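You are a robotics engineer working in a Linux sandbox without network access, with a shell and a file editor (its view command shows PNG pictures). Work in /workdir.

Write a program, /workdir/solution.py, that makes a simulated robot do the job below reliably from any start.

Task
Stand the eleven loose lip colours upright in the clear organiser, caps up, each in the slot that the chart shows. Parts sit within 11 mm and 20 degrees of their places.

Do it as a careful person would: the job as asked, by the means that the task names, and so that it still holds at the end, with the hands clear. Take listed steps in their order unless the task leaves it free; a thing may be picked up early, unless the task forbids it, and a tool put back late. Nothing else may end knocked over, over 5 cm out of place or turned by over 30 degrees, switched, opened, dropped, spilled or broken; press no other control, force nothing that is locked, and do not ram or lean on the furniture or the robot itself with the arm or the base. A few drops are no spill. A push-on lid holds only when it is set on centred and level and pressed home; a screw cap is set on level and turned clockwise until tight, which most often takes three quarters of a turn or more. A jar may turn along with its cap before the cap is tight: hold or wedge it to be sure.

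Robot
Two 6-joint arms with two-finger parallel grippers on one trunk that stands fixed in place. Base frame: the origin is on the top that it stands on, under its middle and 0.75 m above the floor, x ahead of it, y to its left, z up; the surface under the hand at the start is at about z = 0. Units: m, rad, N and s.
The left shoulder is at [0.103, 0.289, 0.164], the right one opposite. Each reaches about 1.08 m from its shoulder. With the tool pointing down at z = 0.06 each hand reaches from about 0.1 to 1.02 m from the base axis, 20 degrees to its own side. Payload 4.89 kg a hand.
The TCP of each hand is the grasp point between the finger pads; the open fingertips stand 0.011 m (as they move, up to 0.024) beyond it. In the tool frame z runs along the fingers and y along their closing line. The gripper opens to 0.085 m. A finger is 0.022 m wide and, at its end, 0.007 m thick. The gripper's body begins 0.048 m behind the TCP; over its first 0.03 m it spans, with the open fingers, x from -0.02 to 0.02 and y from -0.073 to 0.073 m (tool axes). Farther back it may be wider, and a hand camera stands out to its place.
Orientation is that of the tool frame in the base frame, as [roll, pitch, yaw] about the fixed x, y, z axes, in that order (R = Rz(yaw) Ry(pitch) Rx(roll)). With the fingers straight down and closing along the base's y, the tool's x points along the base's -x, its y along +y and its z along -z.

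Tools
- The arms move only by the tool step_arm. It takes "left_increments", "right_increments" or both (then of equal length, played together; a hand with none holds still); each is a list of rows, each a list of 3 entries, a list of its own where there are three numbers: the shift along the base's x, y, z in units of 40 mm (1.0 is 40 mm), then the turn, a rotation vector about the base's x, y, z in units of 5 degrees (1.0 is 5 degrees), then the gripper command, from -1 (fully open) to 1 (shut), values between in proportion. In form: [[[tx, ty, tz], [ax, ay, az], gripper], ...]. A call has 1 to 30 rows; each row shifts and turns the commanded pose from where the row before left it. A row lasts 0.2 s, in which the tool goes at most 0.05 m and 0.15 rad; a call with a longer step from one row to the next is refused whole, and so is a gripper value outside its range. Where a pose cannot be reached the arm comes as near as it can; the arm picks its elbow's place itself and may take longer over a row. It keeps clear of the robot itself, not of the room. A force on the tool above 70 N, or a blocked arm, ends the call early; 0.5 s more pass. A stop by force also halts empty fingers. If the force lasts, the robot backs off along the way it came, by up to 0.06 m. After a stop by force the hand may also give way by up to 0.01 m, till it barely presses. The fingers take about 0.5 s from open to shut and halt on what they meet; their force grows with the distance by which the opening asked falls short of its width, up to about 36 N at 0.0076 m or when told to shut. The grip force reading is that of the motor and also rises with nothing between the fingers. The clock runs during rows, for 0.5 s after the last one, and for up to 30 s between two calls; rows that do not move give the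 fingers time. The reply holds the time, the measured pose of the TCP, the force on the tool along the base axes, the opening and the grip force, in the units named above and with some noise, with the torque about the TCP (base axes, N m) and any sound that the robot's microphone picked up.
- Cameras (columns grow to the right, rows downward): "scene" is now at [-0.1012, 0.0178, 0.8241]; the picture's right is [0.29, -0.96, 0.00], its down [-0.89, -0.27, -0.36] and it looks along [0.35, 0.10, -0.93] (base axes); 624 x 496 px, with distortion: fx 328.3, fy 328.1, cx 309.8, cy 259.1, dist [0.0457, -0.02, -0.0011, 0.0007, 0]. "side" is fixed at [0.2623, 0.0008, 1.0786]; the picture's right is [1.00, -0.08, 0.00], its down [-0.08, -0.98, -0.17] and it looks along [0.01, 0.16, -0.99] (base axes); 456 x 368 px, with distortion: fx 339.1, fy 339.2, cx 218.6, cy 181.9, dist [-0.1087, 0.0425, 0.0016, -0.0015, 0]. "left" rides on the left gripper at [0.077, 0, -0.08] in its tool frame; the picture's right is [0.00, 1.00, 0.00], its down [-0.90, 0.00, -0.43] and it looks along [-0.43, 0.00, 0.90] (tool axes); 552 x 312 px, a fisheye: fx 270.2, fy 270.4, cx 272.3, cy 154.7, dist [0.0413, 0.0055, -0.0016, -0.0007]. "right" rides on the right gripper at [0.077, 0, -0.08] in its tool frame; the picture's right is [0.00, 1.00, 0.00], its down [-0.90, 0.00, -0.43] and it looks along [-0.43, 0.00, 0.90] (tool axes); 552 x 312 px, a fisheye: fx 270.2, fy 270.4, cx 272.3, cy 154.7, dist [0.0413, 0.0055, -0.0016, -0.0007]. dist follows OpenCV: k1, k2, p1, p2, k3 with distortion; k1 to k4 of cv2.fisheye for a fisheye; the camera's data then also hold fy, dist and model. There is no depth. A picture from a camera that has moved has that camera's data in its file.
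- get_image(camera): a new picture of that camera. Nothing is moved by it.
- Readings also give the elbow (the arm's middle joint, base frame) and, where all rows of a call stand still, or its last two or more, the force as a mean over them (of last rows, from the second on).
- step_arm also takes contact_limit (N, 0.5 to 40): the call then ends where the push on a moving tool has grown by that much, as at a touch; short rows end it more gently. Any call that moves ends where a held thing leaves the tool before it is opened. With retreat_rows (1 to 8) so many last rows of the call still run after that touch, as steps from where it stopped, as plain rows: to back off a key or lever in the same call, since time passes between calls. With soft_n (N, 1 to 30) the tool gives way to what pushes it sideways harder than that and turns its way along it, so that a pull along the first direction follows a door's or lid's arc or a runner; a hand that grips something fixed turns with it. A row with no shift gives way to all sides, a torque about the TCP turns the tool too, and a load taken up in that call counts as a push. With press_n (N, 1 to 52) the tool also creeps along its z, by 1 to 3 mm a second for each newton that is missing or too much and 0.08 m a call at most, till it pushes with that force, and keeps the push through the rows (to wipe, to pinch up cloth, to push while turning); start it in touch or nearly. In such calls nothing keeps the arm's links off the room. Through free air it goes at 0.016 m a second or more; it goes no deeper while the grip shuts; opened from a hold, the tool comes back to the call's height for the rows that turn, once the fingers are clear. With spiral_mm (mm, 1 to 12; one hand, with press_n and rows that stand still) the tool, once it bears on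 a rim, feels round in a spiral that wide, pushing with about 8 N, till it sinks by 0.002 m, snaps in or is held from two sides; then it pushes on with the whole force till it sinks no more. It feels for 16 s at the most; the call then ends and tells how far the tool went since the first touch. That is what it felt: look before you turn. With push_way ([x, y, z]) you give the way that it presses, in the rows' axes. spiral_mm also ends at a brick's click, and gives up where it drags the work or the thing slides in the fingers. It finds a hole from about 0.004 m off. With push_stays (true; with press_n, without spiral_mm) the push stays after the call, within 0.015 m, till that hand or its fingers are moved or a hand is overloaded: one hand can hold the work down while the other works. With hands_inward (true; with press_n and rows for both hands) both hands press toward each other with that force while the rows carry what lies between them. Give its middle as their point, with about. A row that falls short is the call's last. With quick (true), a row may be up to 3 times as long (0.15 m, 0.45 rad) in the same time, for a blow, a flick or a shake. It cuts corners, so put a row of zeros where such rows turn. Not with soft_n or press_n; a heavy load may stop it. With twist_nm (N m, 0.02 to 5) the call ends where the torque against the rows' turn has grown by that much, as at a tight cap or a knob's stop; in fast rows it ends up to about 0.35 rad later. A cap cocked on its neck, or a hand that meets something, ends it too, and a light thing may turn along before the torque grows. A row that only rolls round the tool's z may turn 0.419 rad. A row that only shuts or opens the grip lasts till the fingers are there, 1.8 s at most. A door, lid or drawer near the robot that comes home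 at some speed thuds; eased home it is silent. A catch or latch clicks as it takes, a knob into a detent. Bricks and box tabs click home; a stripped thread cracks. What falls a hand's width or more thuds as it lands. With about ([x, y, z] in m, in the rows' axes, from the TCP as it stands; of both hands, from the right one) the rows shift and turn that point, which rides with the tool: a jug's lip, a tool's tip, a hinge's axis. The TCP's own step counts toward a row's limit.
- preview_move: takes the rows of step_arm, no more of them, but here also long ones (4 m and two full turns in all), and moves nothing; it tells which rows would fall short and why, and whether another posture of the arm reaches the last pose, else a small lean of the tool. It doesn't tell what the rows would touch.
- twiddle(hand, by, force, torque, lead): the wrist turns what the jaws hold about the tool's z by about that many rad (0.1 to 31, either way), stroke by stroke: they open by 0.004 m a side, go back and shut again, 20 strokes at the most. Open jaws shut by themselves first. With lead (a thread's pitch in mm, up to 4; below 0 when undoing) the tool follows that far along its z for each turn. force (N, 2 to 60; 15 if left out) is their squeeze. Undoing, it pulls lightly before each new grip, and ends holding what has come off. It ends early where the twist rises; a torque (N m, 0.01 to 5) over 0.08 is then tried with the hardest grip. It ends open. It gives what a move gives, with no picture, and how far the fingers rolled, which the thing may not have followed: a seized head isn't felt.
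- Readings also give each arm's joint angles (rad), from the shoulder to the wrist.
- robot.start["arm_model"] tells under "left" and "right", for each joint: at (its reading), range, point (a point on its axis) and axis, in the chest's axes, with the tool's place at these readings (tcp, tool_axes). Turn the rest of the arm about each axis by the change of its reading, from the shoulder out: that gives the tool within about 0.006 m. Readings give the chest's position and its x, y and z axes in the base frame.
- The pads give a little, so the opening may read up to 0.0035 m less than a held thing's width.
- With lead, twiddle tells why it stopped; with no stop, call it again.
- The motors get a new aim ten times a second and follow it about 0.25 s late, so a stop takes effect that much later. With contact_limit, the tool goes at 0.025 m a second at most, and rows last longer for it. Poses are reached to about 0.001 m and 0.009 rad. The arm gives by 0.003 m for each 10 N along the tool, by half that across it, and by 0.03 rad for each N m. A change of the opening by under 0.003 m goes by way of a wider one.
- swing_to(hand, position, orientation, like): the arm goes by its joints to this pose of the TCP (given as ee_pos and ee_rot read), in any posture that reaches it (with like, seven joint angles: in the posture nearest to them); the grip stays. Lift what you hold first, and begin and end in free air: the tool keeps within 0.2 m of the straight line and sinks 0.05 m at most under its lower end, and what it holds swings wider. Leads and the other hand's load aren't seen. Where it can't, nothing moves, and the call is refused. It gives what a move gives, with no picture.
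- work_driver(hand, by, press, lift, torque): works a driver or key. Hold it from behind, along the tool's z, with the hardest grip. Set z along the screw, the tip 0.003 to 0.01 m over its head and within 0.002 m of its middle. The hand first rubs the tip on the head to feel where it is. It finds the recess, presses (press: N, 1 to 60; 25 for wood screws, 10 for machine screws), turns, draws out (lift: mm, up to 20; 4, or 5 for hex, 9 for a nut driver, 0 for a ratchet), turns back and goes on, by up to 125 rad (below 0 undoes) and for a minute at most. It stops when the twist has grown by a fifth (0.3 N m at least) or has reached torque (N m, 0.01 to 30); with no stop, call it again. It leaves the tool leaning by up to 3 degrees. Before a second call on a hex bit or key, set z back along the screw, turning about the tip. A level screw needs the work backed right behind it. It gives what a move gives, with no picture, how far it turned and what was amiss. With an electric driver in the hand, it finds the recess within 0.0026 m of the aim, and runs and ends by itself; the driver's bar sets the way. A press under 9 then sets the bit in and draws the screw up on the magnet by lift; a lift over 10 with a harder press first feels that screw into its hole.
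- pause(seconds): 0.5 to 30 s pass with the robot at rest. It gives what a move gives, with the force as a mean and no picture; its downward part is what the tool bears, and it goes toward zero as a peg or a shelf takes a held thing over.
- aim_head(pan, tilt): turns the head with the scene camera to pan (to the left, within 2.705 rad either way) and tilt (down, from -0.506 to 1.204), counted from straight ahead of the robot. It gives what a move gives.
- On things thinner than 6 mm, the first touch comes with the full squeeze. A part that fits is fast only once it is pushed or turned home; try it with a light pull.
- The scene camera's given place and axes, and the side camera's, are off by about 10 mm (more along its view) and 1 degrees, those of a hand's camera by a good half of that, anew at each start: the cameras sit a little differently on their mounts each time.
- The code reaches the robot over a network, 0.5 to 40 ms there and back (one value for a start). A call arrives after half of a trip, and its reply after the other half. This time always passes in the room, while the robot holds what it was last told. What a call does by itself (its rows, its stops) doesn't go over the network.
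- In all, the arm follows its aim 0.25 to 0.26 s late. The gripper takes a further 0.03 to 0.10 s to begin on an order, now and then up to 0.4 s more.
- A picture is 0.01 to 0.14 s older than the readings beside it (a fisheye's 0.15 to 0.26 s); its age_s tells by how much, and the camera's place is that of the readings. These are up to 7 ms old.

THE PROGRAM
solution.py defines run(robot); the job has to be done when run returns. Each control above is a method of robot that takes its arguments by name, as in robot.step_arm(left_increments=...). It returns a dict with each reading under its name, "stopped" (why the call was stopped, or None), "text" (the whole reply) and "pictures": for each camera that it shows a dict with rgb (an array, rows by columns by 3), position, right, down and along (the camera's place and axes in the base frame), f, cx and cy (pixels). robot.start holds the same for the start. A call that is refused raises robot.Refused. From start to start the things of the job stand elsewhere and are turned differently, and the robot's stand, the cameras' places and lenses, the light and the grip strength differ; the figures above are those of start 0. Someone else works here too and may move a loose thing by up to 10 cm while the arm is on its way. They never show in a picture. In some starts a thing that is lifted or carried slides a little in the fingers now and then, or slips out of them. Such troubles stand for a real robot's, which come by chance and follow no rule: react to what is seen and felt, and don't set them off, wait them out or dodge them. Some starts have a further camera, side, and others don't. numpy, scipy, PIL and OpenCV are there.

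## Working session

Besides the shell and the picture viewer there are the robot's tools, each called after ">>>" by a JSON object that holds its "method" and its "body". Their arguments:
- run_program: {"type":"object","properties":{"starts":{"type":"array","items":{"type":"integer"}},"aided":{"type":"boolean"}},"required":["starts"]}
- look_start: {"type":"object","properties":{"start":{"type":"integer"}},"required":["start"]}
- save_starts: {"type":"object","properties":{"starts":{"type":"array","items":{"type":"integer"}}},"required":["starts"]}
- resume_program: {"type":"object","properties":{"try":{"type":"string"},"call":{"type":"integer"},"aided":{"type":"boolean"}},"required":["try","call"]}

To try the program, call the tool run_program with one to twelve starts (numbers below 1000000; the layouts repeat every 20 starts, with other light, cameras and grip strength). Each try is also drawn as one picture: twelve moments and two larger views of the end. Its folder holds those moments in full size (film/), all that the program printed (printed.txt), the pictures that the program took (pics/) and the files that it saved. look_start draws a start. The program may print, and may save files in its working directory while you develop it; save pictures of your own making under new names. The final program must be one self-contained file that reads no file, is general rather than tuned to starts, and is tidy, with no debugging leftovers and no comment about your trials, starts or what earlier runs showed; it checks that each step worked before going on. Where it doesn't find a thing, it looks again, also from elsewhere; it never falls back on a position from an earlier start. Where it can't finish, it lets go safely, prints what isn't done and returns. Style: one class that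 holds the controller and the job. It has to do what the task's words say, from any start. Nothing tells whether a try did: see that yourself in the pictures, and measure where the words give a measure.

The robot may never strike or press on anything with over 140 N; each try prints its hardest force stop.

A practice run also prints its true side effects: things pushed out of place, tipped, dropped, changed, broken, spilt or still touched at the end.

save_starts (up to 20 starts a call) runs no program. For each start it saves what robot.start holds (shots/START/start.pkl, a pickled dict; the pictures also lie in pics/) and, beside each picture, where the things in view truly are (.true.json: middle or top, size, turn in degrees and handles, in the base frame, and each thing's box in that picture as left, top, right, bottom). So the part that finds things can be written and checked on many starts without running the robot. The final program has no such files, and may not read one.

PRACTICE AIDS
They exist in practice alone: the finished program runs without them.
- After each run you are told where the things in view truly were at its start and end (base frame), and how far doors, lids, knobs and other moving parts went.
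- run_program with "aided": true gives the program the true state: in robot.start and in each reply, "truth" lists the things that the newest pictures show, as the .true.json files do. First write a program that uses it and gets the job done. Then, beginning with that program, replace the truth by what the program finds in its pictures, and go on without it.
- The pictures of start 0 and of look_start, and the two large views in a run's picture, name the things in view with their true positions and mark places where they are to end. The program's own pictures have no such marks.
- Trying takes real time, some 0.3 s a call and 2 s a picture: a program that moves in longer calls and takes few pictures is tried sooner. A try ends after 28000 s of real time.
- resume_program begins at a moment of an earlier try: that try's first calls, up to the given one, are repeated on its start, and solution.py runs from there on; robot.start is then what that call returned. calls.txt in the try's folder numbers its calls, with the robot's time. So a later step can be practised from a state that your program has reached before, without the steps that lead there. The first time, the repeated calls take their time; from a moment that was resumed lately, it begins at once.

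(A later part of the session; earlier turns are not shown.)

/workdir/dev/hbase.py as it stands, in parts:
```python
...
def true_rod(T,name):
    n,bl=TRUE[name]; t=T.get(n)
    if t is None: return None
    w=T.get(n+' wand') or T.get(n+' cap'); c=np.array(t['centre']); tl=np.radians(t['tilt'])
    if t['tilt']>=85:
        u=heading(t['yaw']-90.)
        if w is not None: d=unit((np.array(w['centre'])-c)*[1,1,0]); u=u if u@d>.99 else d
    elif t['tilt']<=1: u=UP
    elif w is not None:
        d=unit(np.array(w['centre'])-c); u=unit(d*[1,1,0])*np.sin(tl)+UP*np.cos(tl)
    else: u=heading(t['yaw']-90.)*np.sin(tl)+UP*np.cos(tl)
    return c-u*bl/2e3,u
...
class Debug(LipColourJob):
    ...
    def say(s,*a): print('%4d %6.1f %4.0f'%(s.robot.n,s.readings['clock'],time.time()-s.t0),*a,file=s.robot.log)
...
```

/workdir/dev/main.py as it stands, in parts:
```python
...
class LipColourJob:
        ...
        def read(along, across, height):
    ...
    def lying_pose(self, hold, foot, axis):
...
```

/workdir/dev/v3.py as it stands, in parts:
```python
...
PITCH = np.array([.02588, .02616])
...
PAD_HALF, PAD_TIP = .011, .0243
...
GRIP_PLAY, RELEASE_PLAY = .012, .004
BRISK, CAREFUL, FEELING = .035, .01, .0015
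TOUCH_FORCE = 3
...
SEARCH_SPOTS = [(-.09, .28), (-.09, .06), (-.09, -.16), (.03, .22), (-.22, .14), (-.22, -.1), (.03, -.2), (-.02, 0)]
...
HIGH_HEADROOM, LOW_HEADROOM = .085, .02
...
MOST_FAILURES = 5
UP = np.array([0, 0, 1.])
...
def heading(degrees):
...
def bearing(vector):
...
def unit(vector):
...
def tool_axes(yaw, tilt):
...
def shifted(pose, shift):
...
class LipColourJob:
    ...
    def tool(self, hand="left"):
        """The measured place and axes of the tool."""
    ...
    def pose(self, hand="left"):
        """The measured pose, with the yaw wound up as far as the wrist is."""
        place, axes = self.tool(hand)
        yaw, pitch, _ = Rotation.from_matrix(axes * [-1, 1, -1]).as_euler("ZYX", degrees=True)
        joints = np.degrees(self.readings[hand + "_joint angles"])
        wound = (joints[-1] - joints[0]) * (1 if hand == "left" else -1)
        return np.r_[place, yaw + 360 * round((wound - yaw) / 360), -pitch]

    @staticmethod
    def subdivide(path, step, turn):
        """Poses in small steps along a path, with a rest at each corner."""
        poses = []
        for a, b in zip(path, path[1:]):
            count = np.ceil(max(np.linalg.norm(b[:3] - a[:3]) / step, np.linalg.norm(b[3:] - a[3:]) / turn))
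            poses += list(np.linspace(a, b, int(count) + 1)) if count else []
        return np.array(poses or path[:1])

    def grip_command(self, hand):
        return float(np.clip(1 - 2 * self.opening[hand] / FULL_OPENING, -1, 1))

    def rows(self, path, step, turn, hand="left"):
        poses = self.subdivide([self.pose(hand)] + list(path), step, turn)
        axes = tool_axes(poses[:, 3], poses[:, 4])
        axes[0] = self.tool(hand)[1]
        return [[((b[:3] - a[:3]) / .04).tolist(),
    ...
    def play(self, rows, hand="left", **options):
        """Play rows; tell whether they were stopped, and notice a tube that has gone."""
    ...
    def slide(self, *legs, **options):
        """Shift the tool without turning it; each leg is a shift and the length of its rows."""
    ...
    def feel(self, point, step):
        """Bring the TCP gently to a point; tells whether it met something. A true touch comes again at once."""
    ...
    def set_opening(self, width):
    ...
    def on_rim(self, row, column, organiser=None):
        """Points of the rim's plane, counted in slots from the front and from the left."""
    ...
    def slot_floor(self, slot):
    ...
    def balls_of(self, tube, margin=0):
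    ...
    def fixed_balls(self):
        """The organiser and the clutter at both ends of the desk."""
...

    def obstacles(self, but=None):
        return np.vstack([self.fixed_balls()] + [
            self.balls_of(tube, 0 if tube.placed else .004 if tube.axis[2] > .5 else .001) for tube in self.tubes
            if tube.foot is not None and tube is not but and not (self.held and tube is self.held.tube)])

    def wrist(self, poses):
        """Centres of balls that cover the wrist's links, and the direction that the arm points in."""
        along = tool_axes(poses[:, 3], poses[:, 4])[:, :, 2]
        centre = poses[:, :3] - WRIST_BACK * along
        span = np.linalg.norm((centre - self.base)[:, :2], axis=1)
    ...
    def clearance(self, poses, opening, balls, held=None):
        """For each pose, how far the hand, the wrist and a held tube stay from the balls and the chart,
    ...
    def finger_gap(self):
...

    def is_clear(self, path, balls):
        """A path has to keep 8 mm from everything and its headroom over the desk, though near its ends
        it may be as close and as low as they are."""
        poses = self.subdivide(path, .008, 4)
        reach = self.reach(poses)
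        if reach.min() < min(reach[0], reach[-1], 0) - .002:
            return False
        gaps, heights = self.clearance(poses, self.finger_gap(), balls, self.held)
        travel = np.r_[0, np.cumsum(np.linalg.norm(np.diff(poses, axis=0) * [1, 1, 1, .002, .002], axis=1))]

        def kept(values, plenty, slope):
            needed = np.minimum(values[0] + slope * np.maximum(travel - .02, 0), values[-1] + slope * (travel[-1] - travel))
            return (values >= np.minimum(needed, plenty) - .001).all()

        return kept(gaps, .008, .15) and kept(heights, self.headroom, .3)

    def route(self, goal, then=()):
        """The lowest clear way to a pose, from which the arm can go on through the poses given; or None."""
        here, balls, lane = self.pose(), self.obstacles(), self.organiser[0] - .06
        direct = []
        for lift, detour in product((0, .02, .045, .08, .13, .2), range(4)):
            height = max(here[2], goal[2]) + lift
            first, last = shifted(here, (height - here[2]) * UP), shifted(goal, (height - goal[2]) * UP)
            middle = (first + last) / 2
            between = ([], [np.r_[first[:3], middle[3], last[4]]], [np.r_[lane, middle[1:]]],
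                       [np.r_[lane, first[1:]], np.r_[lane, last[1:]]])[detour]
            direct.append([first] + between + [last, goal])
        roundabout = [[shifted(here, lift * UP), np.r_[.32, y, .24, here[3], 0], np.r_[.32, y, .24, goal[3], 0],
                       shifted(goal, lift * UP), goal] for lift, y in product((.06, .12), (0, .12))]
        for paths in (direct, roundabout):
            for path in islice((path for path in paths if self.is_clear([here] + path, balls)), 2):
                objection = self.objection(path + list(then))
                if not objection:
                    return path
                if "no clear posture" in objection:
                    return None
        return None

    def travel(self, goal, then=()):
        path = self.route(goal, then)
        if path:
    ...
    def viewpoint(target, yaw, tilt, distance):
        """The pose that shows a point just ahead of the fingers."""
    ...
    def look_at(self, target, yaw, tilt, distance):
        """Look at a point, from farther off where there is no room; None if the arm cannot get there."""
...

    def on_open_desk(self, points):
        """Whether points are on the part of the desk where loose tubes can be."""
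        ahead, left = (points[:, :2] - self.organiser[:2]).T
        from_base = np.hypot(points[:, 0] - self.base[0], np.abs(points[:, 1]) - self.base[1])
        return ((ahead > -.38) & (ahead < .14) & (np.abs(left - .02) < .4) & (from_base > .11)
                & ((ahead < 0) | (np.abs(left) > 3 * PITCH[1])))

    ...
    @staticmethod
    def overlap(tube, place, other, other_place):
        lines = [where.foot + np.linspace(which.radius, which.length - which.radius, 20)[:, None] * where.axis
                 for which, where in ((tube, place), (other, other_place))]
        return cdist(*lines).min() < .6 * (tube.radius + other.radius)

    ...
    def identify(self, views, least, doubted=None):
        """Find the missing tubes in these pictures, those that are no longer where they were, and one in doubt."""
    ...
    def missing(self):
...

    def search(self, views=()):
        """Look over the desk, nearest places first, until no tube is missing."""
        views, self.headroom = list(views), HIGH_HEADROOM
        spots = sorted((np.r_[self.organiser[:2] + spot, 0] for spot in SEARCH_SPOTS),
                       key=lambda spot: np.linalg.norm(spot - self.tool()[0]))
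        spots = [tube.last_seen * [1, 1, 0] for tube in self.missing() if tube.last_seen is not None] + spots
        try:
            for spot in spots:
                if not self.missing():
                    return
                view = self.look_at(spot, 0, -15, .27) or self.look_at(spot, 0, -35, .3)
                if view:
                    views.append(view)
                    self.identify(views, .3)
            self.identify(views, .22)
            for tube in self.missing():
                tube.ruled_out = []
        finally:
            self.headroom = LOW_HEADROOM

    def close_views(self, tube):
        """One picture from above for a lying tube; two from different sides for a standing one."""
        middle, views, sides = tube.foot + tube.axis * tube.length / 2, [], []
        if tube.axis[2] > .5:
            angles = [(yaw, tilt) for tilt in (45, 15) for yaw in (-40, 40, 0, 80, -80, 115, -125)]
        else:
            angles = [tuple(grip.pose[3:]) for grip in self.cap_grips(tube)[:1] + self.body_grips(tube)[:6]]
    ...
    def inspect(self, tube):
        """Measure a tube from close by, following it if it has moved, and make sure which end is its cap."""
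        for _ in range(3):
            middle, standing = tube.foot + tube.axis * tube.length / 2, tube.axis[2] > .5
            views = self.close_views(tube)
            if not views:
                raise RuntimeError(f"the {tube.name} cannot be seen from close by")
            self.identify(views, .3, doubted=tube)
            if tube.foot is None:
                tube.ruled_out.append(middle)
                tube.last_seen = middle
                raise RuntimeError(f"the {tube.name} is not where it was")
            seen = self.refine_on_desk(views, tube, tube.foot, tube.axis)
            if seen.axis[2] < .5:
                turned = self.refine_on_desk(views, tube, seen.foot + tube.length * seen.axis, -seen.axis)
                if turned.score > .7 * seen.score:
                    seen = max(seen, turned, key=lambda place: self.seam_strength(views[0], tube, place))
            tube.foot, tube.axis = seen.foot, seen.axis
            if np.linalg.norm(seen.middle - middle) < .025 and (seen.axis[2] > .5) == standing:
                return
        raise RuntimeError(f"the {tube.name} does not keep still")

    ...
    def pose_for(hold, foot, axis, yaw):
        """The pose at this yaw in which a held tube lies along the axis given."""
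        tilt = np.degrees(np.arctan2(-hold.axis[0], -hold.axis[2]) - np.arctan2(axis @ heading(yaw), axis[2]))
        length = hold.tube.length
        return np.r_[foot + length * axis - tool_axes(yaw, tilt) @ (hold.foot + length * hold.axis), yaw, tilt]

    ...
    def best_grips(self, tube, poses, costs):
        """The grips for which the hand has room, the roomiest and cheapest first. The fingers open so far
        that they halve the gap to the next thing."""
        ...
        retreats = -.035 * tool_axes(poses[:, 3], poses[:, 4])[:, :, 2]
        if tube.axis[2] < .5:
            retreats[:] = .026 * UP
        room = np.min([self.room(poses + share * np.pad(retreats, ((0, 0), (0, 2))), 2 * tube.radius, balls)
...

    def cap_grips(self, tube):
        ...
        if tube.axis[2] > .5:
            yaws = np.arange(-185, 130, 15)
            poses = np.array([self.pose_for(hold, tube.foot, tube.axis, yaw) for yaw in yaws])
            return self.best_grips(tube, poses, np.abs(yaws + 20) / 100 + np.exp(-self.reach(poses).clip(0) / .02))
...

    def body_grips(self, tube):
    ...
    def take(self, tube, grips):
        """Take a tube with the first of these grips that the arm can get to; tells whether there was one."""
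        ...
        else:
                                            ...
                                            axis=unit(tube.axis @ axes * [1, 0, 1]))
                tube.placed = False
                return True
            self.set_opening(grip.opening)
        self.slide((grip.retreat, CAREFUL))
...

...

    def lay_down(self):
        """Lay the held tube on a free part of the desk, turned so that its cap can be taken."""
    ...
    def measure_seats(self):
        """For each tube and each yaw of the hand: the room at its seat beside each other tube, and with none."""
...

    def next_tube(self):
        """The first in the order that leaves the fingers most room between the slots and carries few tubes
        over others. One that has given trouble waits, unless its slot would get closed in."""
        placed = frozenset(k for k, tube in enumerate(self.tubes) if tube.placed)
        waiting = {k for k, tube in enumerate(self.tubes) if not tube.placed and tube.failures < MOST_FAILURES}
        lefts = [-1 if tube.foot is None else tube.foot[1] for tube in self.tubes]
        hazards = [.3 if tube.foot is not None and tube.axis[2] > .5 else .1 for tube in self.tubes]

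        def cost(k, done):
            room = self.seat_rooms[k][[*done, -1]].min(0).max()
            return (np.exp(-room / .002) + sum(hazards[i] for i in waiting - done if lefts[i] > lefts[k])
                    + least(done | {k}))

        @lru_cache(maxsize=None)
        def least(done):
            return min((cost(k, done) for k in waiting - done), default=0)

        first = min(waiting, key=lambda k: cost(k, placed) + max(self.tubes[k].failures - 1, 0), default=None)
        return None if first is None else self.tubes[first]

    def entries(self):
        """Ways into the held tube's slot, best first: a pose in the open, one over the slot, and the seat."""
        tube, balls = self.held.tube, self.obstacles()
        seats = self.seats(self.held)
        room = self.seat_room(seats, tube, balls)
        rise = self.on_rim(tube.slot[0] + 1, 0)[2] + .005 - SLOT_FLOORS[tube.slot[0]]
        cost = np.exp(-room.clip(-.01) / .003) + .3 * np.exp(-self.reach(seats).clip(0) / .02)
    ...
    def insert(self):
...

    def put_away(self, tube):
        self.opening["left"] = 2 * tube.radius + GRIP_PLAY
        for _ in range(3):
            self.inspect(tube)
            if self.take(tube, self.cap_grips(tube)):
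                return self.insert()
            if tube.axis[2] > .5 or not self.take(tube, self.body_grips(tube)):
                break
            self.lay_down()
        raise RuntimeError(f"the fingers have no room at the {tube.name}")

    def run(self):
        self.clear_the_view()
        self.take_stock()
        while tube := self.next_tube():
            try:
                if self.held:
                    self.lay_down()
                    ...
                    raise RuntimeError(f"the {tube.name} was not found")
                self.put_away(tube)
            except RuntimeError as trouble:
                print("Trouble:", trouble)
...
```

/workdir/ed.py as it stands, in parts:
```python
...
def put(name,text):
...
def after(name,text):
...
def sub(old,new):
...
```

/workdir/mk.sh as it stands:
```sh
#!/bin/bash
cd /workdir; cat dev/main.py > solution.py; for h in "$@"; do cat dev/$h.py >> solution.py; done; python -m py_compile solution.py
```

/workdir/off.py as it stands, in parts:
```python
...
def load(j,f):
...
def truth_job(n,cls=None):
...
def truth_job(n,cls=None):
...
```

View /workdir/tmp/a.png

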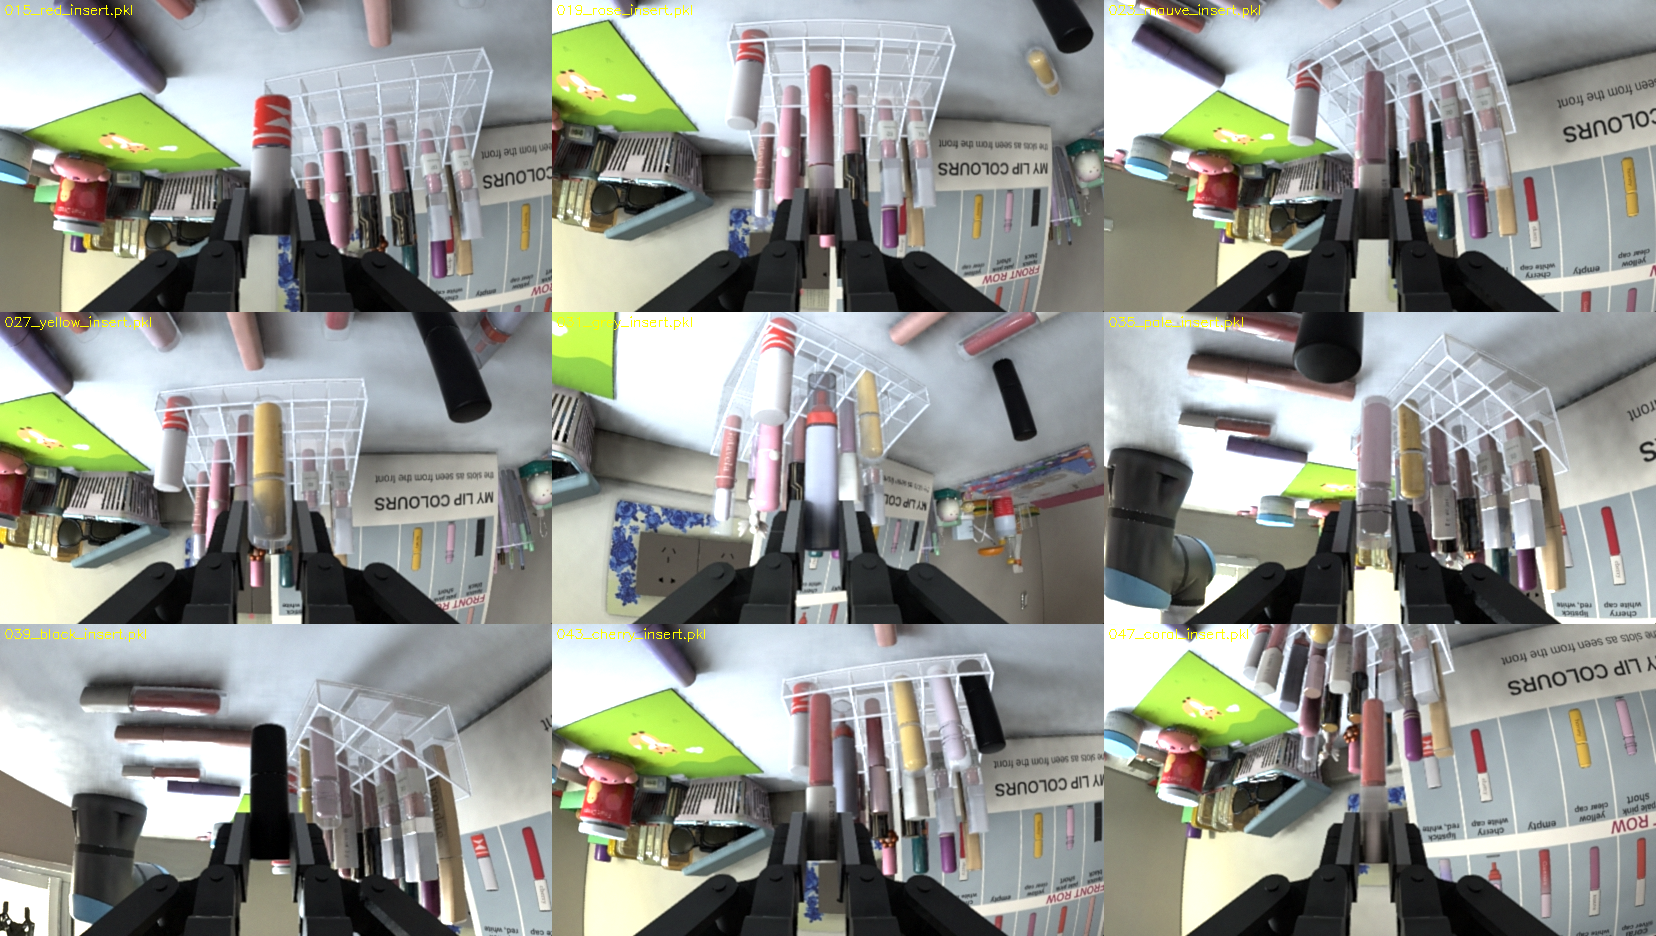

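View /workdir/tmp/b.png

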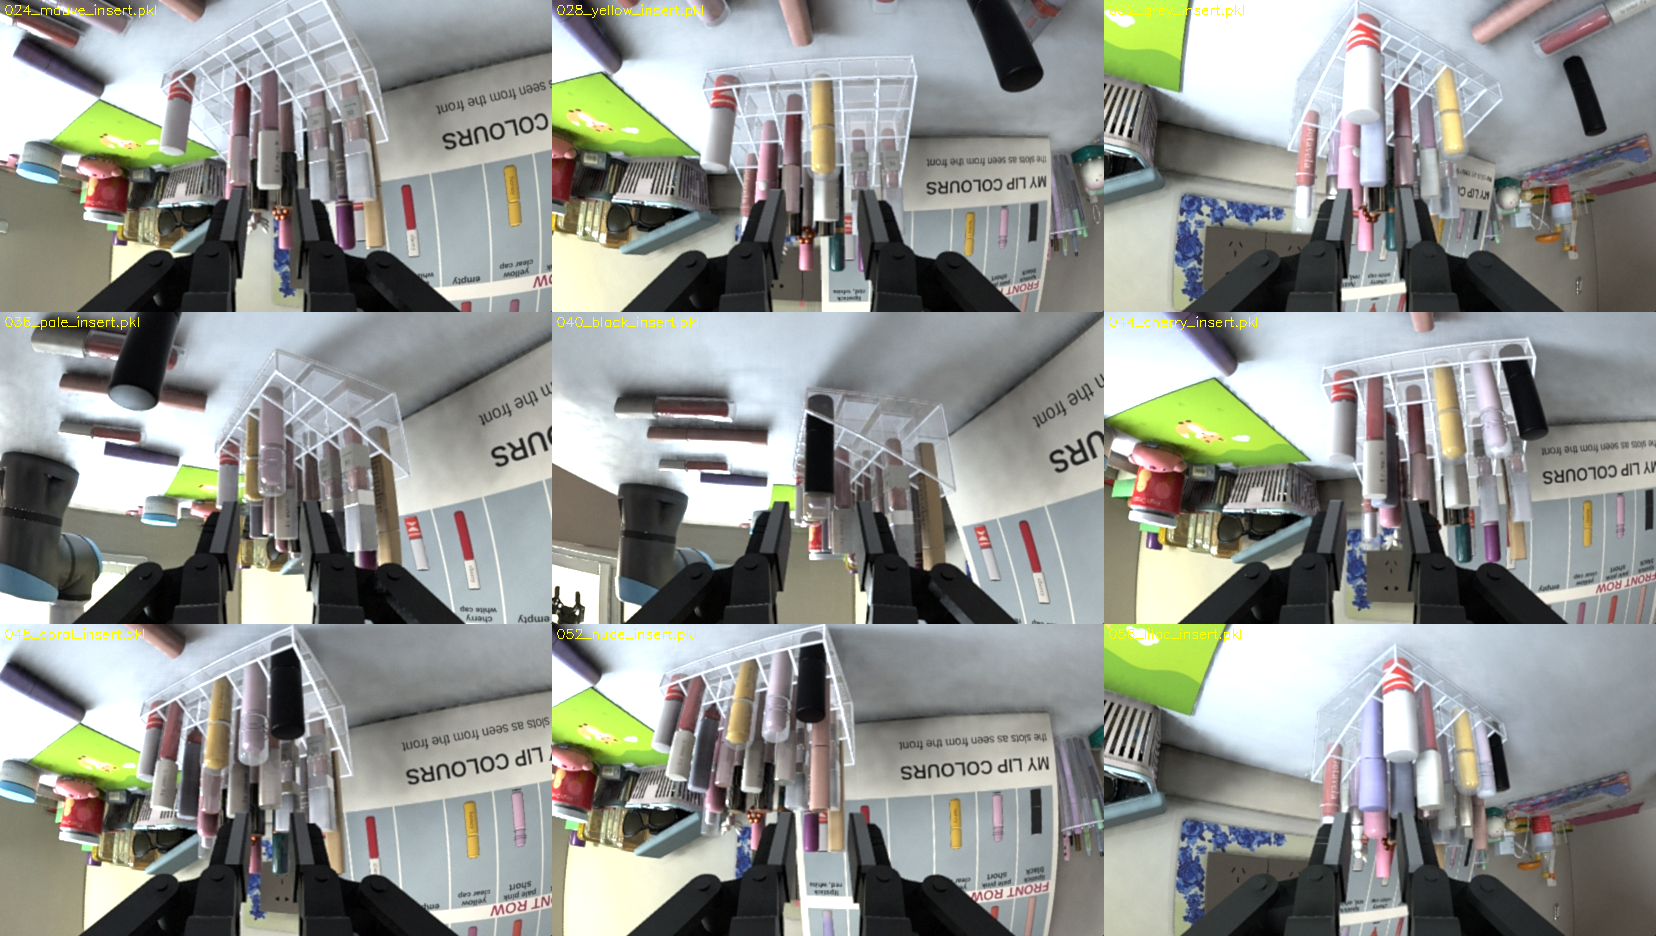

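```bash
cd /workdir && cat > t2.py <<'E'
import pickle,glob,numpy as np
for d in sorted(glob.glob('runs/02[01]_*')):
    last={}; prev=None; out=[]
    for f in sorted(glob.glob(d+'/*.pkl')):
        r=pickle.load(open(f,'rb')); tag=f.split('/')[-1].split('_')[1]
        for t in r.get('truth',[]):
            if t['name'].endswith(('wand','cap')): continue
            c=np.array(t['centre'])
            if t['name'] in last and np.linalg.norm(c-last[t['name']][0])>.003:
                tags=last[t['name']][1]|{tag}
                key=[k for k in tags if k in t['name'] or (k=='pale' and 'blush' in t['name'])]
                if not key: out.append((f.split('/')[-1][:12],t['name'],np.round((c-last[t['name']][0])*1e3).astype(int).tolist()))
            last[t['name']]=(c,{tag} if tag!='search' else {tag,prev})
        for k in last: last[k][1].add(tag)
        if tag!='search': prev=tag
    print(d,out)
E
python t2.py; python - <<'E'
import pickle
r=pickle.load(open('/workdir/runs/021_start4/015_red_insert.pkl','rb'))
print([t['name'] for t in r['truth']]); print([t for t in r['truth'] if 'organ' in t['name']])
E
```

```text
runs/020_start1 [('033_black_cl', 'spare mauve lip gloss', [13, 10, 0]), ('033_black_cl', 'rose lip gloss', [10, 10, 0]), ('033_black_cl', 'grey lip gloss', [7, 11, 0]), ('033_black_cl', 'yellow lip gloss', [17, 17, 0]), ('033_black_cl', 'red and white lipstick', [3, 14, 0])]
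runs/020_start12 [('023_coral_cl', 'black lipstick', [9, 1, 0]), ('023_coral_cl', 'blush pink lip gloss', [7, 3, 0]), ('023_coral_cl', 'red and white lipstick', [1, 3, 0]), ('035_rose_clo', 'square dusty pink lip gloss', [6, 0, 0]), ('036_rose_ins', 'yellow lip gloss', [3, -1, 0])]
runs/020_start16 [('019_pale_clo', 'black lipstick', [0, 10, -4]), ('027_lilac_cl', 'black lipstick', [20, -1, 0])]
runs/021_start0 []
runs/021_start11 []
runs/021_start2 []
runs/021_start3 []
runs/021_start4 []
runs/021_start5 []
runs/021_start6 []
runs/021_start7 []
runs/021_start8 []
runs/021_start9 []
['slim nude lip gloss', 'coral lip gloss', 'spare mauve lip gloss', 'rose lip gloss', 'grey lip gloss', 'lilac lip gloss', 'black lipstick', 'blush pink lip gloss', 'yellow lip gloss', 'spare cherry lip gloss', 'red and white lipstick', 'red and white lipstick cap', 'pink pearl lip gloss wand', 'black-capped terracotta lip gloss wand', 'pink pearl lip gloss', 'black-capped rosewood lip gloss wand']
[]
```

```bash
cd /workdir && grep -h TROUBLE runs/02[01]_*/log.txt | cut -c18- | sed 's/the [a-z ]* \(gloss\|lipstick\)/X/' | sort | uniq -c; cat > tmp/e.py <<'E'
from ed import *
put('is_clear','''
    def is_clear(self, path, balls, margin):
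        """A path has to keep a margin from everything and its headroom over the desk, though above its ends
        it may be as close and as low as they are."""
        poses = self.subdivide(path, .008, 4)
        reach = self.reach(poses)
        if reach.min() < min(reach[0], reach[-1], 0) - .002:
            return False
        gaps, heights = self.clearance(poses, self.finger_gap(), balls, self.held)
        travel = np.r_[0, np.cumsum(np.linalg.norm(np.diff(poses, axis=0) * [1, 1, 0, .002, .002], axis=1))]

        def kept(values, plenty, slope):
            needed = np.minimum(values[0] + slope * travel, values[-1] + slope * (travel[-1] - travel))
            return (values >= np.minimum(needed, plenty) - .001).all()

        return kept(gaps, margin, .15) and kept(heights, self.headroom, .3)
''')
put('route','''
    def route(self, goal, then=()):
        """The lowest clear way to a pose, from which the arm can go on through the poses given; or None."""
        here, balls, lane = self.pose(), self.obstacles(), self.organiser[0] - .06
        climbs = (.03, .06, 1) if abs(goal[2] - here[2]) > .06 else (1,)
        direct = []
        for lift, climb, detour in product((0, .02, .045, .08, .13, .2), climbs, range(4)):
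            height = max(here[2], goal[2]) + lift
            first, last = [shifted(end, min(height - end[2], lift + climb) * UP) for end in (here, goal)]
            middle = (first + last) / 2
            between = ([], [np.r_[first[:3], middle[3], last[4]]], [np.r_[lane, middle[1:]]],
                       [np.r_[lane, first[1:]], np.r_[lane, last[1:]]])[detour]
            direct.append([first] + between + [last, goal])
        roundabout = [[shifted(here, lift * UP), np.r_[.32, y, .24, here[3], 0], np.r_[.32, y, .24, goal[3], 0],
                       shifted(goal, lift * UP), goal] for lift, y in product((.06, .12), (0, .12))]
        for margin, paths in product((.008, .002), (direct, roundabout)):
            for path in islice((path for path in paths if self.is_clear([here] + path, balls, margin)), 2):
                objection = self.objection(path + list(then))
                if not objection:
                    return path
                if "no clear posture" in objection:
                    return None
        return None
''')
sub('''        return cdist(*lines).min() < .6 * (tube.radius + other.radius)''','''        apart = cdist(*lines)
        return min(np.median(apart.min(0)), np.median(apart.min(1))) < .6 * (tube.radius + other.radius)''')
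sub('''    def overlap(tube, place, other, other_place):
''','''    def overlap(tube, place, other, other_place):
        """Whether two tubes would mostly fill the same space."""
''')
put('next_tube','''
    def next_tube(self):
        """The first in the order that leaves the fingers most room between the slots, and in which few tubes
        have to be carried past or over others. One that has given trouble waits, unless its slot would get
        closed in."""
        placed = frozenset(k for k, tube in enumerate(self.tubes) if tube.placed)
        waiting = {k for k, tube in enumerate(self.tubes) if not tube.placed and tube.failures < MOST_FAILURES}
        in_the_way = np.zeros((len(self.tubes),) * 2)
        for (k, tube), (i, other) in product(enumerate(self.tubes), repeat=2):
            if tube.foot is not None and other.foot is not None and i != k:
                standing = other.axis[2] > .5
                in_the_way[k, i] = (.1 + .2 * standing) * (other.foot[1] > tube.foot[1] - .15 * standing)

        def cost(k, done):
            room = self.seat_rooms[k][[*done, -1]].min(0).max()
            row, column = self.tubes[k].slot
            behind = any(self.tubes[i].slot == (row - 1, column) for i in done)
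            return np.exp(-room / .002) + .3 * behind + in_the_way[k, list(waiting - done)].sum() + least(done | {k})

        @lru_cache(maxsize=None)
        def least(done):
            return min((cost(k, done) for k in waiting - done), default=0)

        first = min(waiting, key=lambda k: cost(k, placed) + max(self.tubes[k].failures - 1, 0), default=None)
        return None if first is None else self.tubes[first]
''')
E
PYTHONPATH=. python tmp/e.py; cat > t.py <<'E'
from off import *
for n in (0,1,2,3,5,8,13):
    j=truth_job(n); j.measure_seats(); o=[]
    t0=time.time()
    while t:=j.next_tube():
        done=[k for k,x in enumerate(j.tubes) if x.placed]; k=[x is t for x in j.tubes].index(True)
        o.append('%s %.1f'%(t.name.split()[0],1e3*j.seat_rooms[k][done+[-1]].min(0).max())); t.placed=True; t.foot=j.slot_floor(t.slot); t.axis=UP
    print(n,o,round(time.time()-t0,1))
E
python t.py
```

```text
      7 TROUBLE X
      1 TROUBLE X does not go into its slot
      1 TROUBLE X is not where it was
     17 TROUBLE X left the fingers
      1 TROUBLE there is no place to lay X down
      1 TROUBLE there is no way to X
0 ['red 27.7', 'rose 11.0', 'black 24.1', 'mauve 3.6', 'coral 3.1', 'pale 4.1', 'yellow 3.0', 'grey 2.2', 'cherry 9.3', 'nude 8.6', 'lilac 1.5'] 1.0
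1 ['red 27.7', 'rose 11.0', 'black 24.1', 'mauve 3.6', 'coral 3.1', 'pale 4.1', 'yellow 3.0', 'grey 2.2', 'cherry 9.3', 'nude 8.6', 'lilac 1.5'] 1.0
2 ['red 27.7', 'rose 11.0', 'black 24.1', 'mauve 3.6', 'coral 3.1', 'pale 4.1', 'yellow 3.0', 'grey 2.2', 'cherry 9.3', 'nude 8.6', 'lilac 1.5'] 0.9
3 ['red 27.7', 'rose 11.0', 'black 24.1', 'mauve 3.6', 'coral 3.1', 'pale 4.1', 'yellow 3.0', 'grey 2.2', 'cherry 9.3', 'nude 8.6', 'lilac 1.5'] 1.0
5 ['red 27.7', 'rose 11.0', 'black 24.1', 'mauve 3.6', 'coral 3.1', 'pale 4.1', 'yellow 3.0', 'grey 2.2', 'cherry 9.3', 'nude 8.6', 'lilac 1.5'] 0.9
8 ['red 27.7', 'rose 11.0', 'black 24.1', 'mauve 3.6', 'coral 3.1', 'pale 4.1', 'yellow 3.0', 'grey 2.2', 'cherry 9.3', 'nude 8.6', 'lilac 1.5'] 0.9
13 ['red 27.7', 'black 24.1', 'rose 11.0', 'mauve 3.6', 'coral 3.1', 'pale 4.1', 'yellow 3.0', 'grey 2.2', 'cherry 9.3', 'nude 8.6', 'lilac 1.5'] 0.9
```

```bash
cd /workdir && cat > tmp/e.py <<'E'
from ed import *
put('room','''
    def room(self, poses, opening, balls, held=None, floor=-.002):
        """The clearance of poses; -1 for those that are too low or out of reach."""
        poses = np.array(poses)
        gaps, heights = self.clearance(poses, opening, balls, held)
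        return np.where((self.reach(poses) > 0) & (heights > floor), gaps, -1)
''')
sub('''        length = hold.tube.length
        return np.r_[''','''        tilt, length = (tilt + 180) % 360 - 180, hold.tube.length
        return np.r_[''')
sub('''        if tube.axis[2] < .5:
            retreats[:]''','''        if abs(tube.axis[2]) < .5:
            retreats[:]''')
sub('''            yaws = np.arange(-185, 130, 15)
''','''            yaws = np.arange(-195, 120, 15) + bearing(tube.axis) % 15
            yaws = yaws[np.abs(heading(yaws + 90) @ tube.axis) < .08]
''')
sub('''                tube.placed = False
                return True
''','''                tube.placed, tube.last_seen = False, None
                if not self.is_on_desk(tube):
                    self.slide((.04 * UP, .004))
                return True
''')
after('lay_down','''
    def roll_clear(self, tube):
        """Roll a lying tube under the shut fingertips, away from what keeps the hand from gripping it."""
        balls, middle = self.obstacles(but=tube), tube.foot + tube.length / 2 * tube.axis
        way = max((np.cross(UP, tube.axis), np.cross(tube.axis, UP)), key=lambda way: np.sum(
            np.minimum(cdist([middle + .03 * way], balls[:, :3] * [1, 1, 0]), .09)))
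        for stroke, tilt, share in product((.016, .011, .007, .004), (0, 12, 22), (.5, .3, .7, .12, .88)):
            for yaw, lean in ((bearing(-way), tilt), (bearing(way), -tilt)):
                yaw = (yaw + 220) % 360 - 220
                down = tool_axes(yaw, lean)[:, 2]
                along = unit(way - down * (way @ down))
                touch = tube.foot + share * tube.length * tube.axis - tube.radius * down
                start = np.r_[touch + (PAD_HALF - .002 - stroke) * along - PAD_TIP * down, yaw, lean]
                path = [shifted(start, shift) for shift in (-.02 * down, 0, stroke * (way + along))]
                if self.room(path, 0, balls).min() > .0015 and self.travel(path[0], then=path[1:]):
                    self.set_opening(0)
                    if self.feel(start[:3] + .003 * down, FEELING):
                        self.slide((stroke * (way + along), .002), press_n=TOUCH_FORCE + 1)
                        tube.foot = tube.foot + stroke * way
                    self.slide((-.02 * down, .005))
                    return
        raise RuntimeError(f"the fingers have no room at the {tube.name}")
''')
after('on_open_desk','''
    @staticmethod
    def is_on_desk(tube):
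        return min(tube.foot[2], abs(tube.axis[2])) < 1e-6

    def is_near_organiser(self, points, margin):
        ahead, left = ((np.array(points) - self.on_rim(2, 3)) @ heading(self.organiser[2] + np.array([0, 90])).T).T
        return (np.maximum(np.abs(ahead) - 2 * PITCH[0], np.abs(left) - 3 * PITCH[1]) < margin).any()
''')
sub('''        """Measure a tube from close by, following it if it has moved, and make sure which end is its cap."""
''','''        """Measure a tube from close by, following it if it has moved, and make sure which end is its cap."""
        if tube.last_seen is not None and self.is_near_organiser(self.balls_of(tube)[:, :3], .02):
            self.review(tube)
            if tube.foot is None:
                raise RuntimeError(f"the {tube.name} is not where it was")
            return
''')
put('search','''
    def search(self, views=()):
        """Look over the desk and the organiser, likeliest places first, until no tube is missing."""
        views, self.headroom = list(views), HIGH_HEADROOM
        spots = sorted((np.r_[self.organiser[:2] + spot, 0] for spot in SEARCH_SPOTS),
                       key=lambda spot: np.linalg.norm(spot - self.tool()[0]))
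        spots = [tube.last_seen * [1, 1, 0] for tube in self.missing() if tube.last_seen is not None] + spots
        try:
            for spot in spots:
                if self.missing() and self.is_near_organiser([spot], .04):
                    self.review()
                if not self.missing():
                    return
                view = self.look_at(spot, 0, -15, .27) or self.look_at(spot, 0, -35, .3)
                if view:
                    views.append(view)
                    self.identify(views, .3)
            self.identify(views, .22)
            for tube in self.missing():
                tube.ruled_out = []
        finally:
            self.headroom = LOW_HEADROOM

    def review(self, doubted=None):
        pass
''')
put('obstacles','''
    def obstacles(self, but=None):
        balls = [self.fixed_balls()] + [
            self.balls_of(tube, 0 if not self.is_on_desk(tube) else .004 if tube.axis[2] > .5 else .001)
            for tube in self.tubes if tube.foot is not None and tube is not but and not (self.held and tube is self.held.tube)]
        if any(tube.last_seen is not None for tube in self.missing()):
            balls.append([(*self.on_rim(row, column)[:2], .1, .03) for row, column in product((0, 1.5), range(7))])
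        return np.vstack(balls)
''')
put('put_away','''
    def put_away(self, tube):
        for _ in range(8):
            self.opening["left"] = 2 * tube.radius + GRIP_PLAY
            self.inspect(tube)
            if tube.placed:
                return
            if self.take(tube, self.cap_grips(tube)):
                return self.insert()
            if self.take(tube, self.body_grips(tube)):
                self.lay_down()
            elif abs(tube.axis[2]) < 1e-6:
                self.roll_clear(tube)
            else:
                break
        raise RuntimeError(f"the fingers have no room at the {tube.name}")
''')
sub('''        first = min(waiting, key=lambda k: cost(k, placed) + max(self.tubes[k].failures - 1, 0), default=None)
''','''        def rank(k):
            tube = self.tubes[k]
            urgent = tube.foot is None or not self.is_on_desk(tube)
            return cost(k, placed) + max(tube.failures - 1, 0) - urgent * (tube.failures < 3) * 9

        first = min(waiting, key=rank, default=None)
''')
sub('''                self.put_away(tube)
''','''                if not tube.placed:
                    self.put_away(tube)
''')
E
PYTHONPATH=. python tmp/e.py; cat > t.py <<'E'
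from off import *
j=truth_job(0); j.measure_seats()
for t in j.tubes:
    t.placed=True; t.foot=j.slot_floor(t.slot); t.axis=UP
t=[t for t in j.tubes if 'lilac' in t.name][0]; t.placed=False
O=j.organiser
for a in (90,70,50,30):
  print('angle',a)
  for dx in (.1,.06,.02,-.012,-.025,-.04,-.055,-.07,-.085):
    s=''
    for dy in np.arange(.18,-.181,-.03):
        t.axis=heading(a); t.foot=np.r_[O[0]+dx,O[1]+dy,t.radius]-t.axis*t.length/2
        if j.is_near_organiser(j.balls_of(t)[:,:3],.005): s+='  .'; continue
        s+='%3d'%min(len(j.body_grips(t)),99)
    print('%6.3f'%dx,s)
E
time python t.py
```

```text
angle 90
 0.100   0  0  .  .  .  .  .  .  .  .  .  0  0
 0.060  13  8  .  .  .  .  .  .  .  .  .  9 13
 0.020  65 49  .  .  .  .  .  .  .  .  . 52 54
-0.012  67 58  .  .  .  .  .  .  7 21 37 56 60
-0.025  66 64 41 26 14  0  0  0 11 27 41 63 64
-0.040  68 64 53 36 21  6  0  7 23 43 62 78 74
-0.055  79 73 55 38 19  6  0  7 23 44 64 81 79
-0.070  75 71 55 37 21  4  2  7 26 46 68 88 82
-0.085  81 85 89 96 99 99 99 99 99 99 99 99 93
angle 70
 0.100   0  0  .  .  .  .  .  .  .  .  .  0  0
 0.060   7  1  .  .  .  .  .  .  .  .  . 36 36
 0.020  78 51  .  .  .  .  .  .  .  .  . 48 58
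-0.012  97 64 41 20  .  .  .  .  .  .  . 58 63
-0.025  93 76 48 22  3  .  .  .  .  .  . 63 63
-0.040  99 77 48 28  8  0  5 17 28 42 51 67 67
-0.055  99 99 58 40 22 30 19 19 37 51 65 72 72
-0.070  99 99 99 69 44 38 55 42 44 67 74 78 78
-0.085  99 99 99 99 99 78 68 81 92 72 84 89 80
angle 50
 0.100   0  0  .  .  .  .  .  .  .  . 12 12  8
 0.060  28  3  .  .  .  .  .  .  .  .  . 47 50
 0.020  71 38  .  .  .  .  .  .  .  .  . 53 67
-0.012  93 54 24  5  .  .  .  .  .  .  . 61 69
-0.025  99 57 35  9 18  .  .  .  .  .  . 60 68
-0.040  99 99 48 29 23  . 19 25 31 37 48 62 66
-0.055  99 99 99 42 32 42 34 34 46 47 53 63 64
-0.070  99 99 99 58 53 52 62 56 54 59 58 64 62
-0.085  99 99 99 99 76 66 67 65 65 64 63 65 65
angle 30
 0.100   6  0  0  .  .  .  .  .  .  1 19 23 23
 0.060  42  1  0  .  .  .  .  .  .  . 19 50 52
 0.020  73 22  1  .  .  .  .  .  .  . 30 50 69
-0.012  86 44 19 14  .  .  .  .  .  . 42 62 73
-0.025  89 89 32 23  .  .  .  .  .  . 43 66 75
-0.040  91 91 41 35  .  .  .  .  .  . 48 65 74
-0.055  94 94 51 49 43 45 42 40 44 45 58 67 75
-0.070  99 99 99 66 56 59 52 53 56 59 66 70 74
-0.085  99 99 99 79 69 68 66 63 66 66 73 70 72
real	5m33.233s
user	5m17.570s
sys	0m11.990s
```

```bash
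cd /workdir && sed -i "s/    if t\['tilt'\]>=85:/    if abs(t['tilt']-90)<=1.5:/" dev/hbase.py && cat > dev/hdrop.py <<'E'
import random,zlib
VIEWS=[(0,-5,.26),(-50,28,.21),(-25,15,.21),(0,42,.21),(25,15,.21),(50,28,.21)]
class Drop(Run):
    TRUTH=True
    def __init__(s,robot):
        super().__init__(robot); s.rng=random.Random(zlib.crc32(robot.start['pictures']['left']['rgb'].tobytes())); s.plan=None; s.done=set(); s.troubles=-20; s.lost=-3; s.nrev=0
    def review(s,doubted=None):
        s.nrev+=1; tag,s.tag=s.tag,'rev%02d'%s.nrev; s.say('review',doubted and doubted.name)
        if not s.TRUTH:
            try: return super().review(doubted)
            finally:
                s.tag=tag
                for t in s.tubes:
                    tr=true_rod(s.robot.T,t.name)
                    if t.foot is None or not s.is_on_desk(t) or t is doubted or t.last_seen is not None:
                        if not t.placed or tr[1][2]<.99: s.say('   ',t.name,t.placed,np.round(tr[0],3),np.round(tr[1],2),None if t.foot is None else np.round(np.r_[t.foot-tr[0],t.foot+t.axis*t.length-tr[0]-tr[1]*t.length]*1e3,1))
        T={}
        for yaw,tilt,d in VIEWS:
            v=s.look_at(s.on_rim(1.2,3),yaw,tilt,d)
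            if v: T.update(s.robot.fresh)
        s.tag=tag
        for t in s.tubes:
            r=true_rod(T,t.name)
            if r is None or (s.held and s.held.tube is t): continue
            foot,axis=r
            if not(t.placed or t is doubted or t.foot is None or not s.is_on_desk(t)): continue
            if not s.is_near_organiser([foot,foot+axis*t.length],.04): 
                if t.placed or t is doubted: t.foot=None; t.placed=False; t.last_seen=foot
                continue
            was=t.placed
            t.placed=bool(axis[2]>np.cos(np.radians(12)) and np.linalg.norm(foot-s.slot_floor(t.slot))<.011)
            if abs(axis[2])<.03 and abs(foot[2]-t.radius)<.003: axis=unit(axis*[1,1,0]); foot[2]=t.radius
            if axis[2]>.999 and foot[2]<.002: axis=UP; foot[2]=0
            t.foot,t.axis=foot,axis
            if not(was and t.placed) or axis[2]<.999: s.say('   truth',t.name,t.placed,'foot-O',np.round(foot-np.r_[s.organiser[:2],0],3),np.round(axis,2),'slot off',np.round((foot-s.slot_floor(t.slot))*1e3))
    def spill(s,rows,k):
        t=s.held.tube; s.plan=None; s.say('INDUCED',t.name,k,len(rows))
        s.opening['left']=2*t.radius+.008; g=s.grip_command('left')
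        rows=rows[:k]+[[r[0],r[1],g] for r in rows[k:k+2]]+[[[0,0,0],[0,0,0],g]]*2
        s.play(rows)
    def move(s,path,step=BRISK,hand='left'):
        if s.plan and s.held:
            rows=s.rows(path,step,7,hand)
            if s.plan=='route' and step==BRISK: return s.spill(rows,max(len(rows)-s.rng.randint(1,6),0))
            if s.plan=='gate' and step==CAREFUL: return s.spill(rows,s.rng.randint(0,len(rows)))
            if s.plan=='body':
                P=s.subdivide([s.pose()]+list(path),step,7); d=np.linalg.norm((P[:,:3]-s.on_rim(0,3))[:,:2],axis=1)
                if d.min()<.1: return s.spill(rows,int(np.clip(d.argmin()+s.rng.randint(-3,1),0,len(rows))))
        super().move(path,step,hand)
    def feel(s,point,step):
        if s.plan=='low' and s.held:
            s.spill([[[0,0,-.05],[0,0,0],s.grip_command('left')]]*8,s.rng.randint(0,7))
        return super().feel(point,step)
    def insert(s):
        n=s.held.tube.name
        if n not in s.done:
            s.done.add(n)
            if s.rng.random()<.55: s.plan=s.rng.choice(['route','gate','gate','gate','low'])
        try: super().insert()
        finally: s.plan=None
    def lay_down(s):
        n=s.held.tube.name+'b'
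        if n not in s.done:
            s.done.add(n)
            if s.rng.random()<.25: s.plan='body'
        try: super().lay_down()
        finally: s.plan=None
    def roll_clear(s,tube):
        s.say('ROLL',tube.name,np.round(tube.foot,3),np.round(tube.axis,2)); super().roll_clear(tube); s.say('  rolled',np.round(tube.foot,3),np.round(s.pose(),3).tolist())
def run(robot):
    j=Drop(robot)
    try: j.run(); j.review()
    except Exception: j.say(traceback.format_exc()); print(traceback.format_exc()[-600:])
    j.say('end; previews',j.robot.np); print('clock',j.readings['clock'],'real',round(time.time()-j.t0))
E
./mk.sh hbase hrun hdrop; cat > t.py <<'E'
from off import *
j=truth_job(0); j.measure_seats()
for t in j.tubes:
    t.placed=True; t.foot=j.slot_floor(t.slot); t.axis=UP
t=[t for t in j.tubes if 'nude' in t.name][0]; t.placed=False
O=j.organiser
j.travel=lambda p,then=():(print('   ',np.round(p,3),np.round(np.array(then)[1]-np.array(then)[0],4)[:3]),True)[1]
j.set_opening=lambda w:0; j.feel=lambda *a:True; j.slide=lambda *a,**k:0
for c,a in (((-.008,0),90),((-.012,0),90),((-.025,0),90),((-.045,0),90),((.05,.087),0),((.05,-.087),0),((.05,.1),0),((.05,.12),0)):
    t.axis=heading(a); t.foot=np.r_[O[:2]+c,t.radius]-t.axis*t.length/2
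    print(c,len(j.body_grips(t))); t0=time.time()
    try: j.roll_clear(t)
    except RuntimeError as e: print(e,time.time()-t0)
t.foot=None; t.last_seen=np.zeros(3)
for v in [(0,-5,.26),(-50,28,.21),(-25,15,.21),(0,42,.21),(25,15,.21),(50,28,.21)]:
    print(v,[(round(j.room([p],.02,j.obstacles(),None,HIGH_HEADROOM)[0],3),round(p[2],3)) for p in [j.viewpoint(j.on_rim(1.2,3),v[0],v[1],v[2]+f) for f in (0,.03,.07)]])
E
python t.py
```

```text
(-0.008, 0) 0
    [ 0.313 -0.065  0.055  0.    12.   ] [-0.0079  0.     -0.0008]
(-0.012, 0) 0
    [ 0.312 -0.065  0.056  0.    12.   ] [-0.0138  0.     -0.0015]
(-0.025, 0) 0
    [ 0.308 -0.065  0.058  0.    12.   ] [-0.0317  0.     -0.0033]
(-0.045, 0) 3
    [ 0.298 -0.065  0.057  0.     0.   ] [-0.032  0.     0.   ]
(0.05, 0.087) 0
    [ 3.41e-01  3.70e-02  5.50e-02 -9.00e+01  1.20e+01] [ 0.      0.0079 -0.0008]
(0.05, -0.087) 0
    [ 3.41e-01 -1.68e-01  5.50e-02  9.00e+01  1.20e+01] [ 0.     -0.0079 -0.0008]
(0.05, 0.1) 0
    [ 3.41e-01  3.80e-02  5.80e-02 -9.00e+01  1.20e+01] [ 0.      0.0317 -0.0033]
(0.05, 0.12) 9
    [ 3.41e-01  4.80e-02  5.70e-02 -9.00e+01  0.00e+00] [0.    0.032 0.   ]
(0, -5, 0.26) [(np.float64(0.03), np.float64(0.198)), (np.float64(0.03), np.float64(0.227)), (np.float64(0.03), np.float64(0.266))]
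(-50, 28, 0.21) [(np.float64(-0.014), np.float64(0.142)), (np.float64(0.006), np.float64(0.162)), (np.float64(0.03), np.float64(0.19))]
(-25, 15, 0.21) [(np.float64(-0.007), np.float64(0.149)), (np.float64(0.018), np.float64(0.174)), (np.float64(0.03), np.float64(0.208))]
(0, 42, 0.21) [(np.float64(-0.005), np.float64(0.127)), (np.float64(0.023), np.float64(0.142)), (np.float64(0.03), np.float64(0.161))]
(25, 15, 0.21) [(np.float64(-0.007), np.float64(0.149)), (np.float64(0.018), np.float64(0.174)), (np.float64(0.03), np.float64(0.208))]
(50, 28, 0.21) [(np.float64(-0.014), np.float64(0.142)), (np.float64(0.006), np.float64(0.162)), (np.float64(0.03), np.float64(0.19))]
```

```bash
cd /workdir && cat > tmp/e.py <<'E'
from ed import *
sub("        if any(tube.last_seen is not None for tube in self.missing()):","        if self.headroom == HIGH_HEADROOM and any(tube.last_seen is not None for tube in self.missing()):")
sub('''                    self.set_opening(0)
                    if self.feel(start''','''                    if self.feel(start''')
sub('''        for stroke, tilt, share in product(''','''        self.set_opening(0)
        for stroke, tilt, share in product(''')
s=open('dev/hdrop.py').read()
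s=s.replace('''            if s.rng.random()<.25: s.plan='body'
''','''            if s.rng.random()<.25: s.plan='body'
            elif n[:4] in('nude','lila') and s.rng.random()<.4:
                t=s.held.tube; c,a=s.rng.choice([((-.014,0),90),((-.014,0),90),((.04,.093),180)])
                for h in np.arange(.005,.15,.01):
                    p=s.lying_pose(s.held,np.r_[s.organiser[:2]+c,t.radius+h]-heading(a)*t.length/2,heading(a))
                    if s.room([p],2*t.radius+.01,s.obstacles(),s.held)[0]>.002:
                        if s.travel(p): s.say('wall',h); s.spill([],0)
                        break
''')
open('dev/hdrop.py','w').write(s)
E
PYTHONPATH=. python tmp/e.py; ./mk.sh hbase hrun hdrop; cp dev/main.py dev/v4.py
```

```text
(no output)
```

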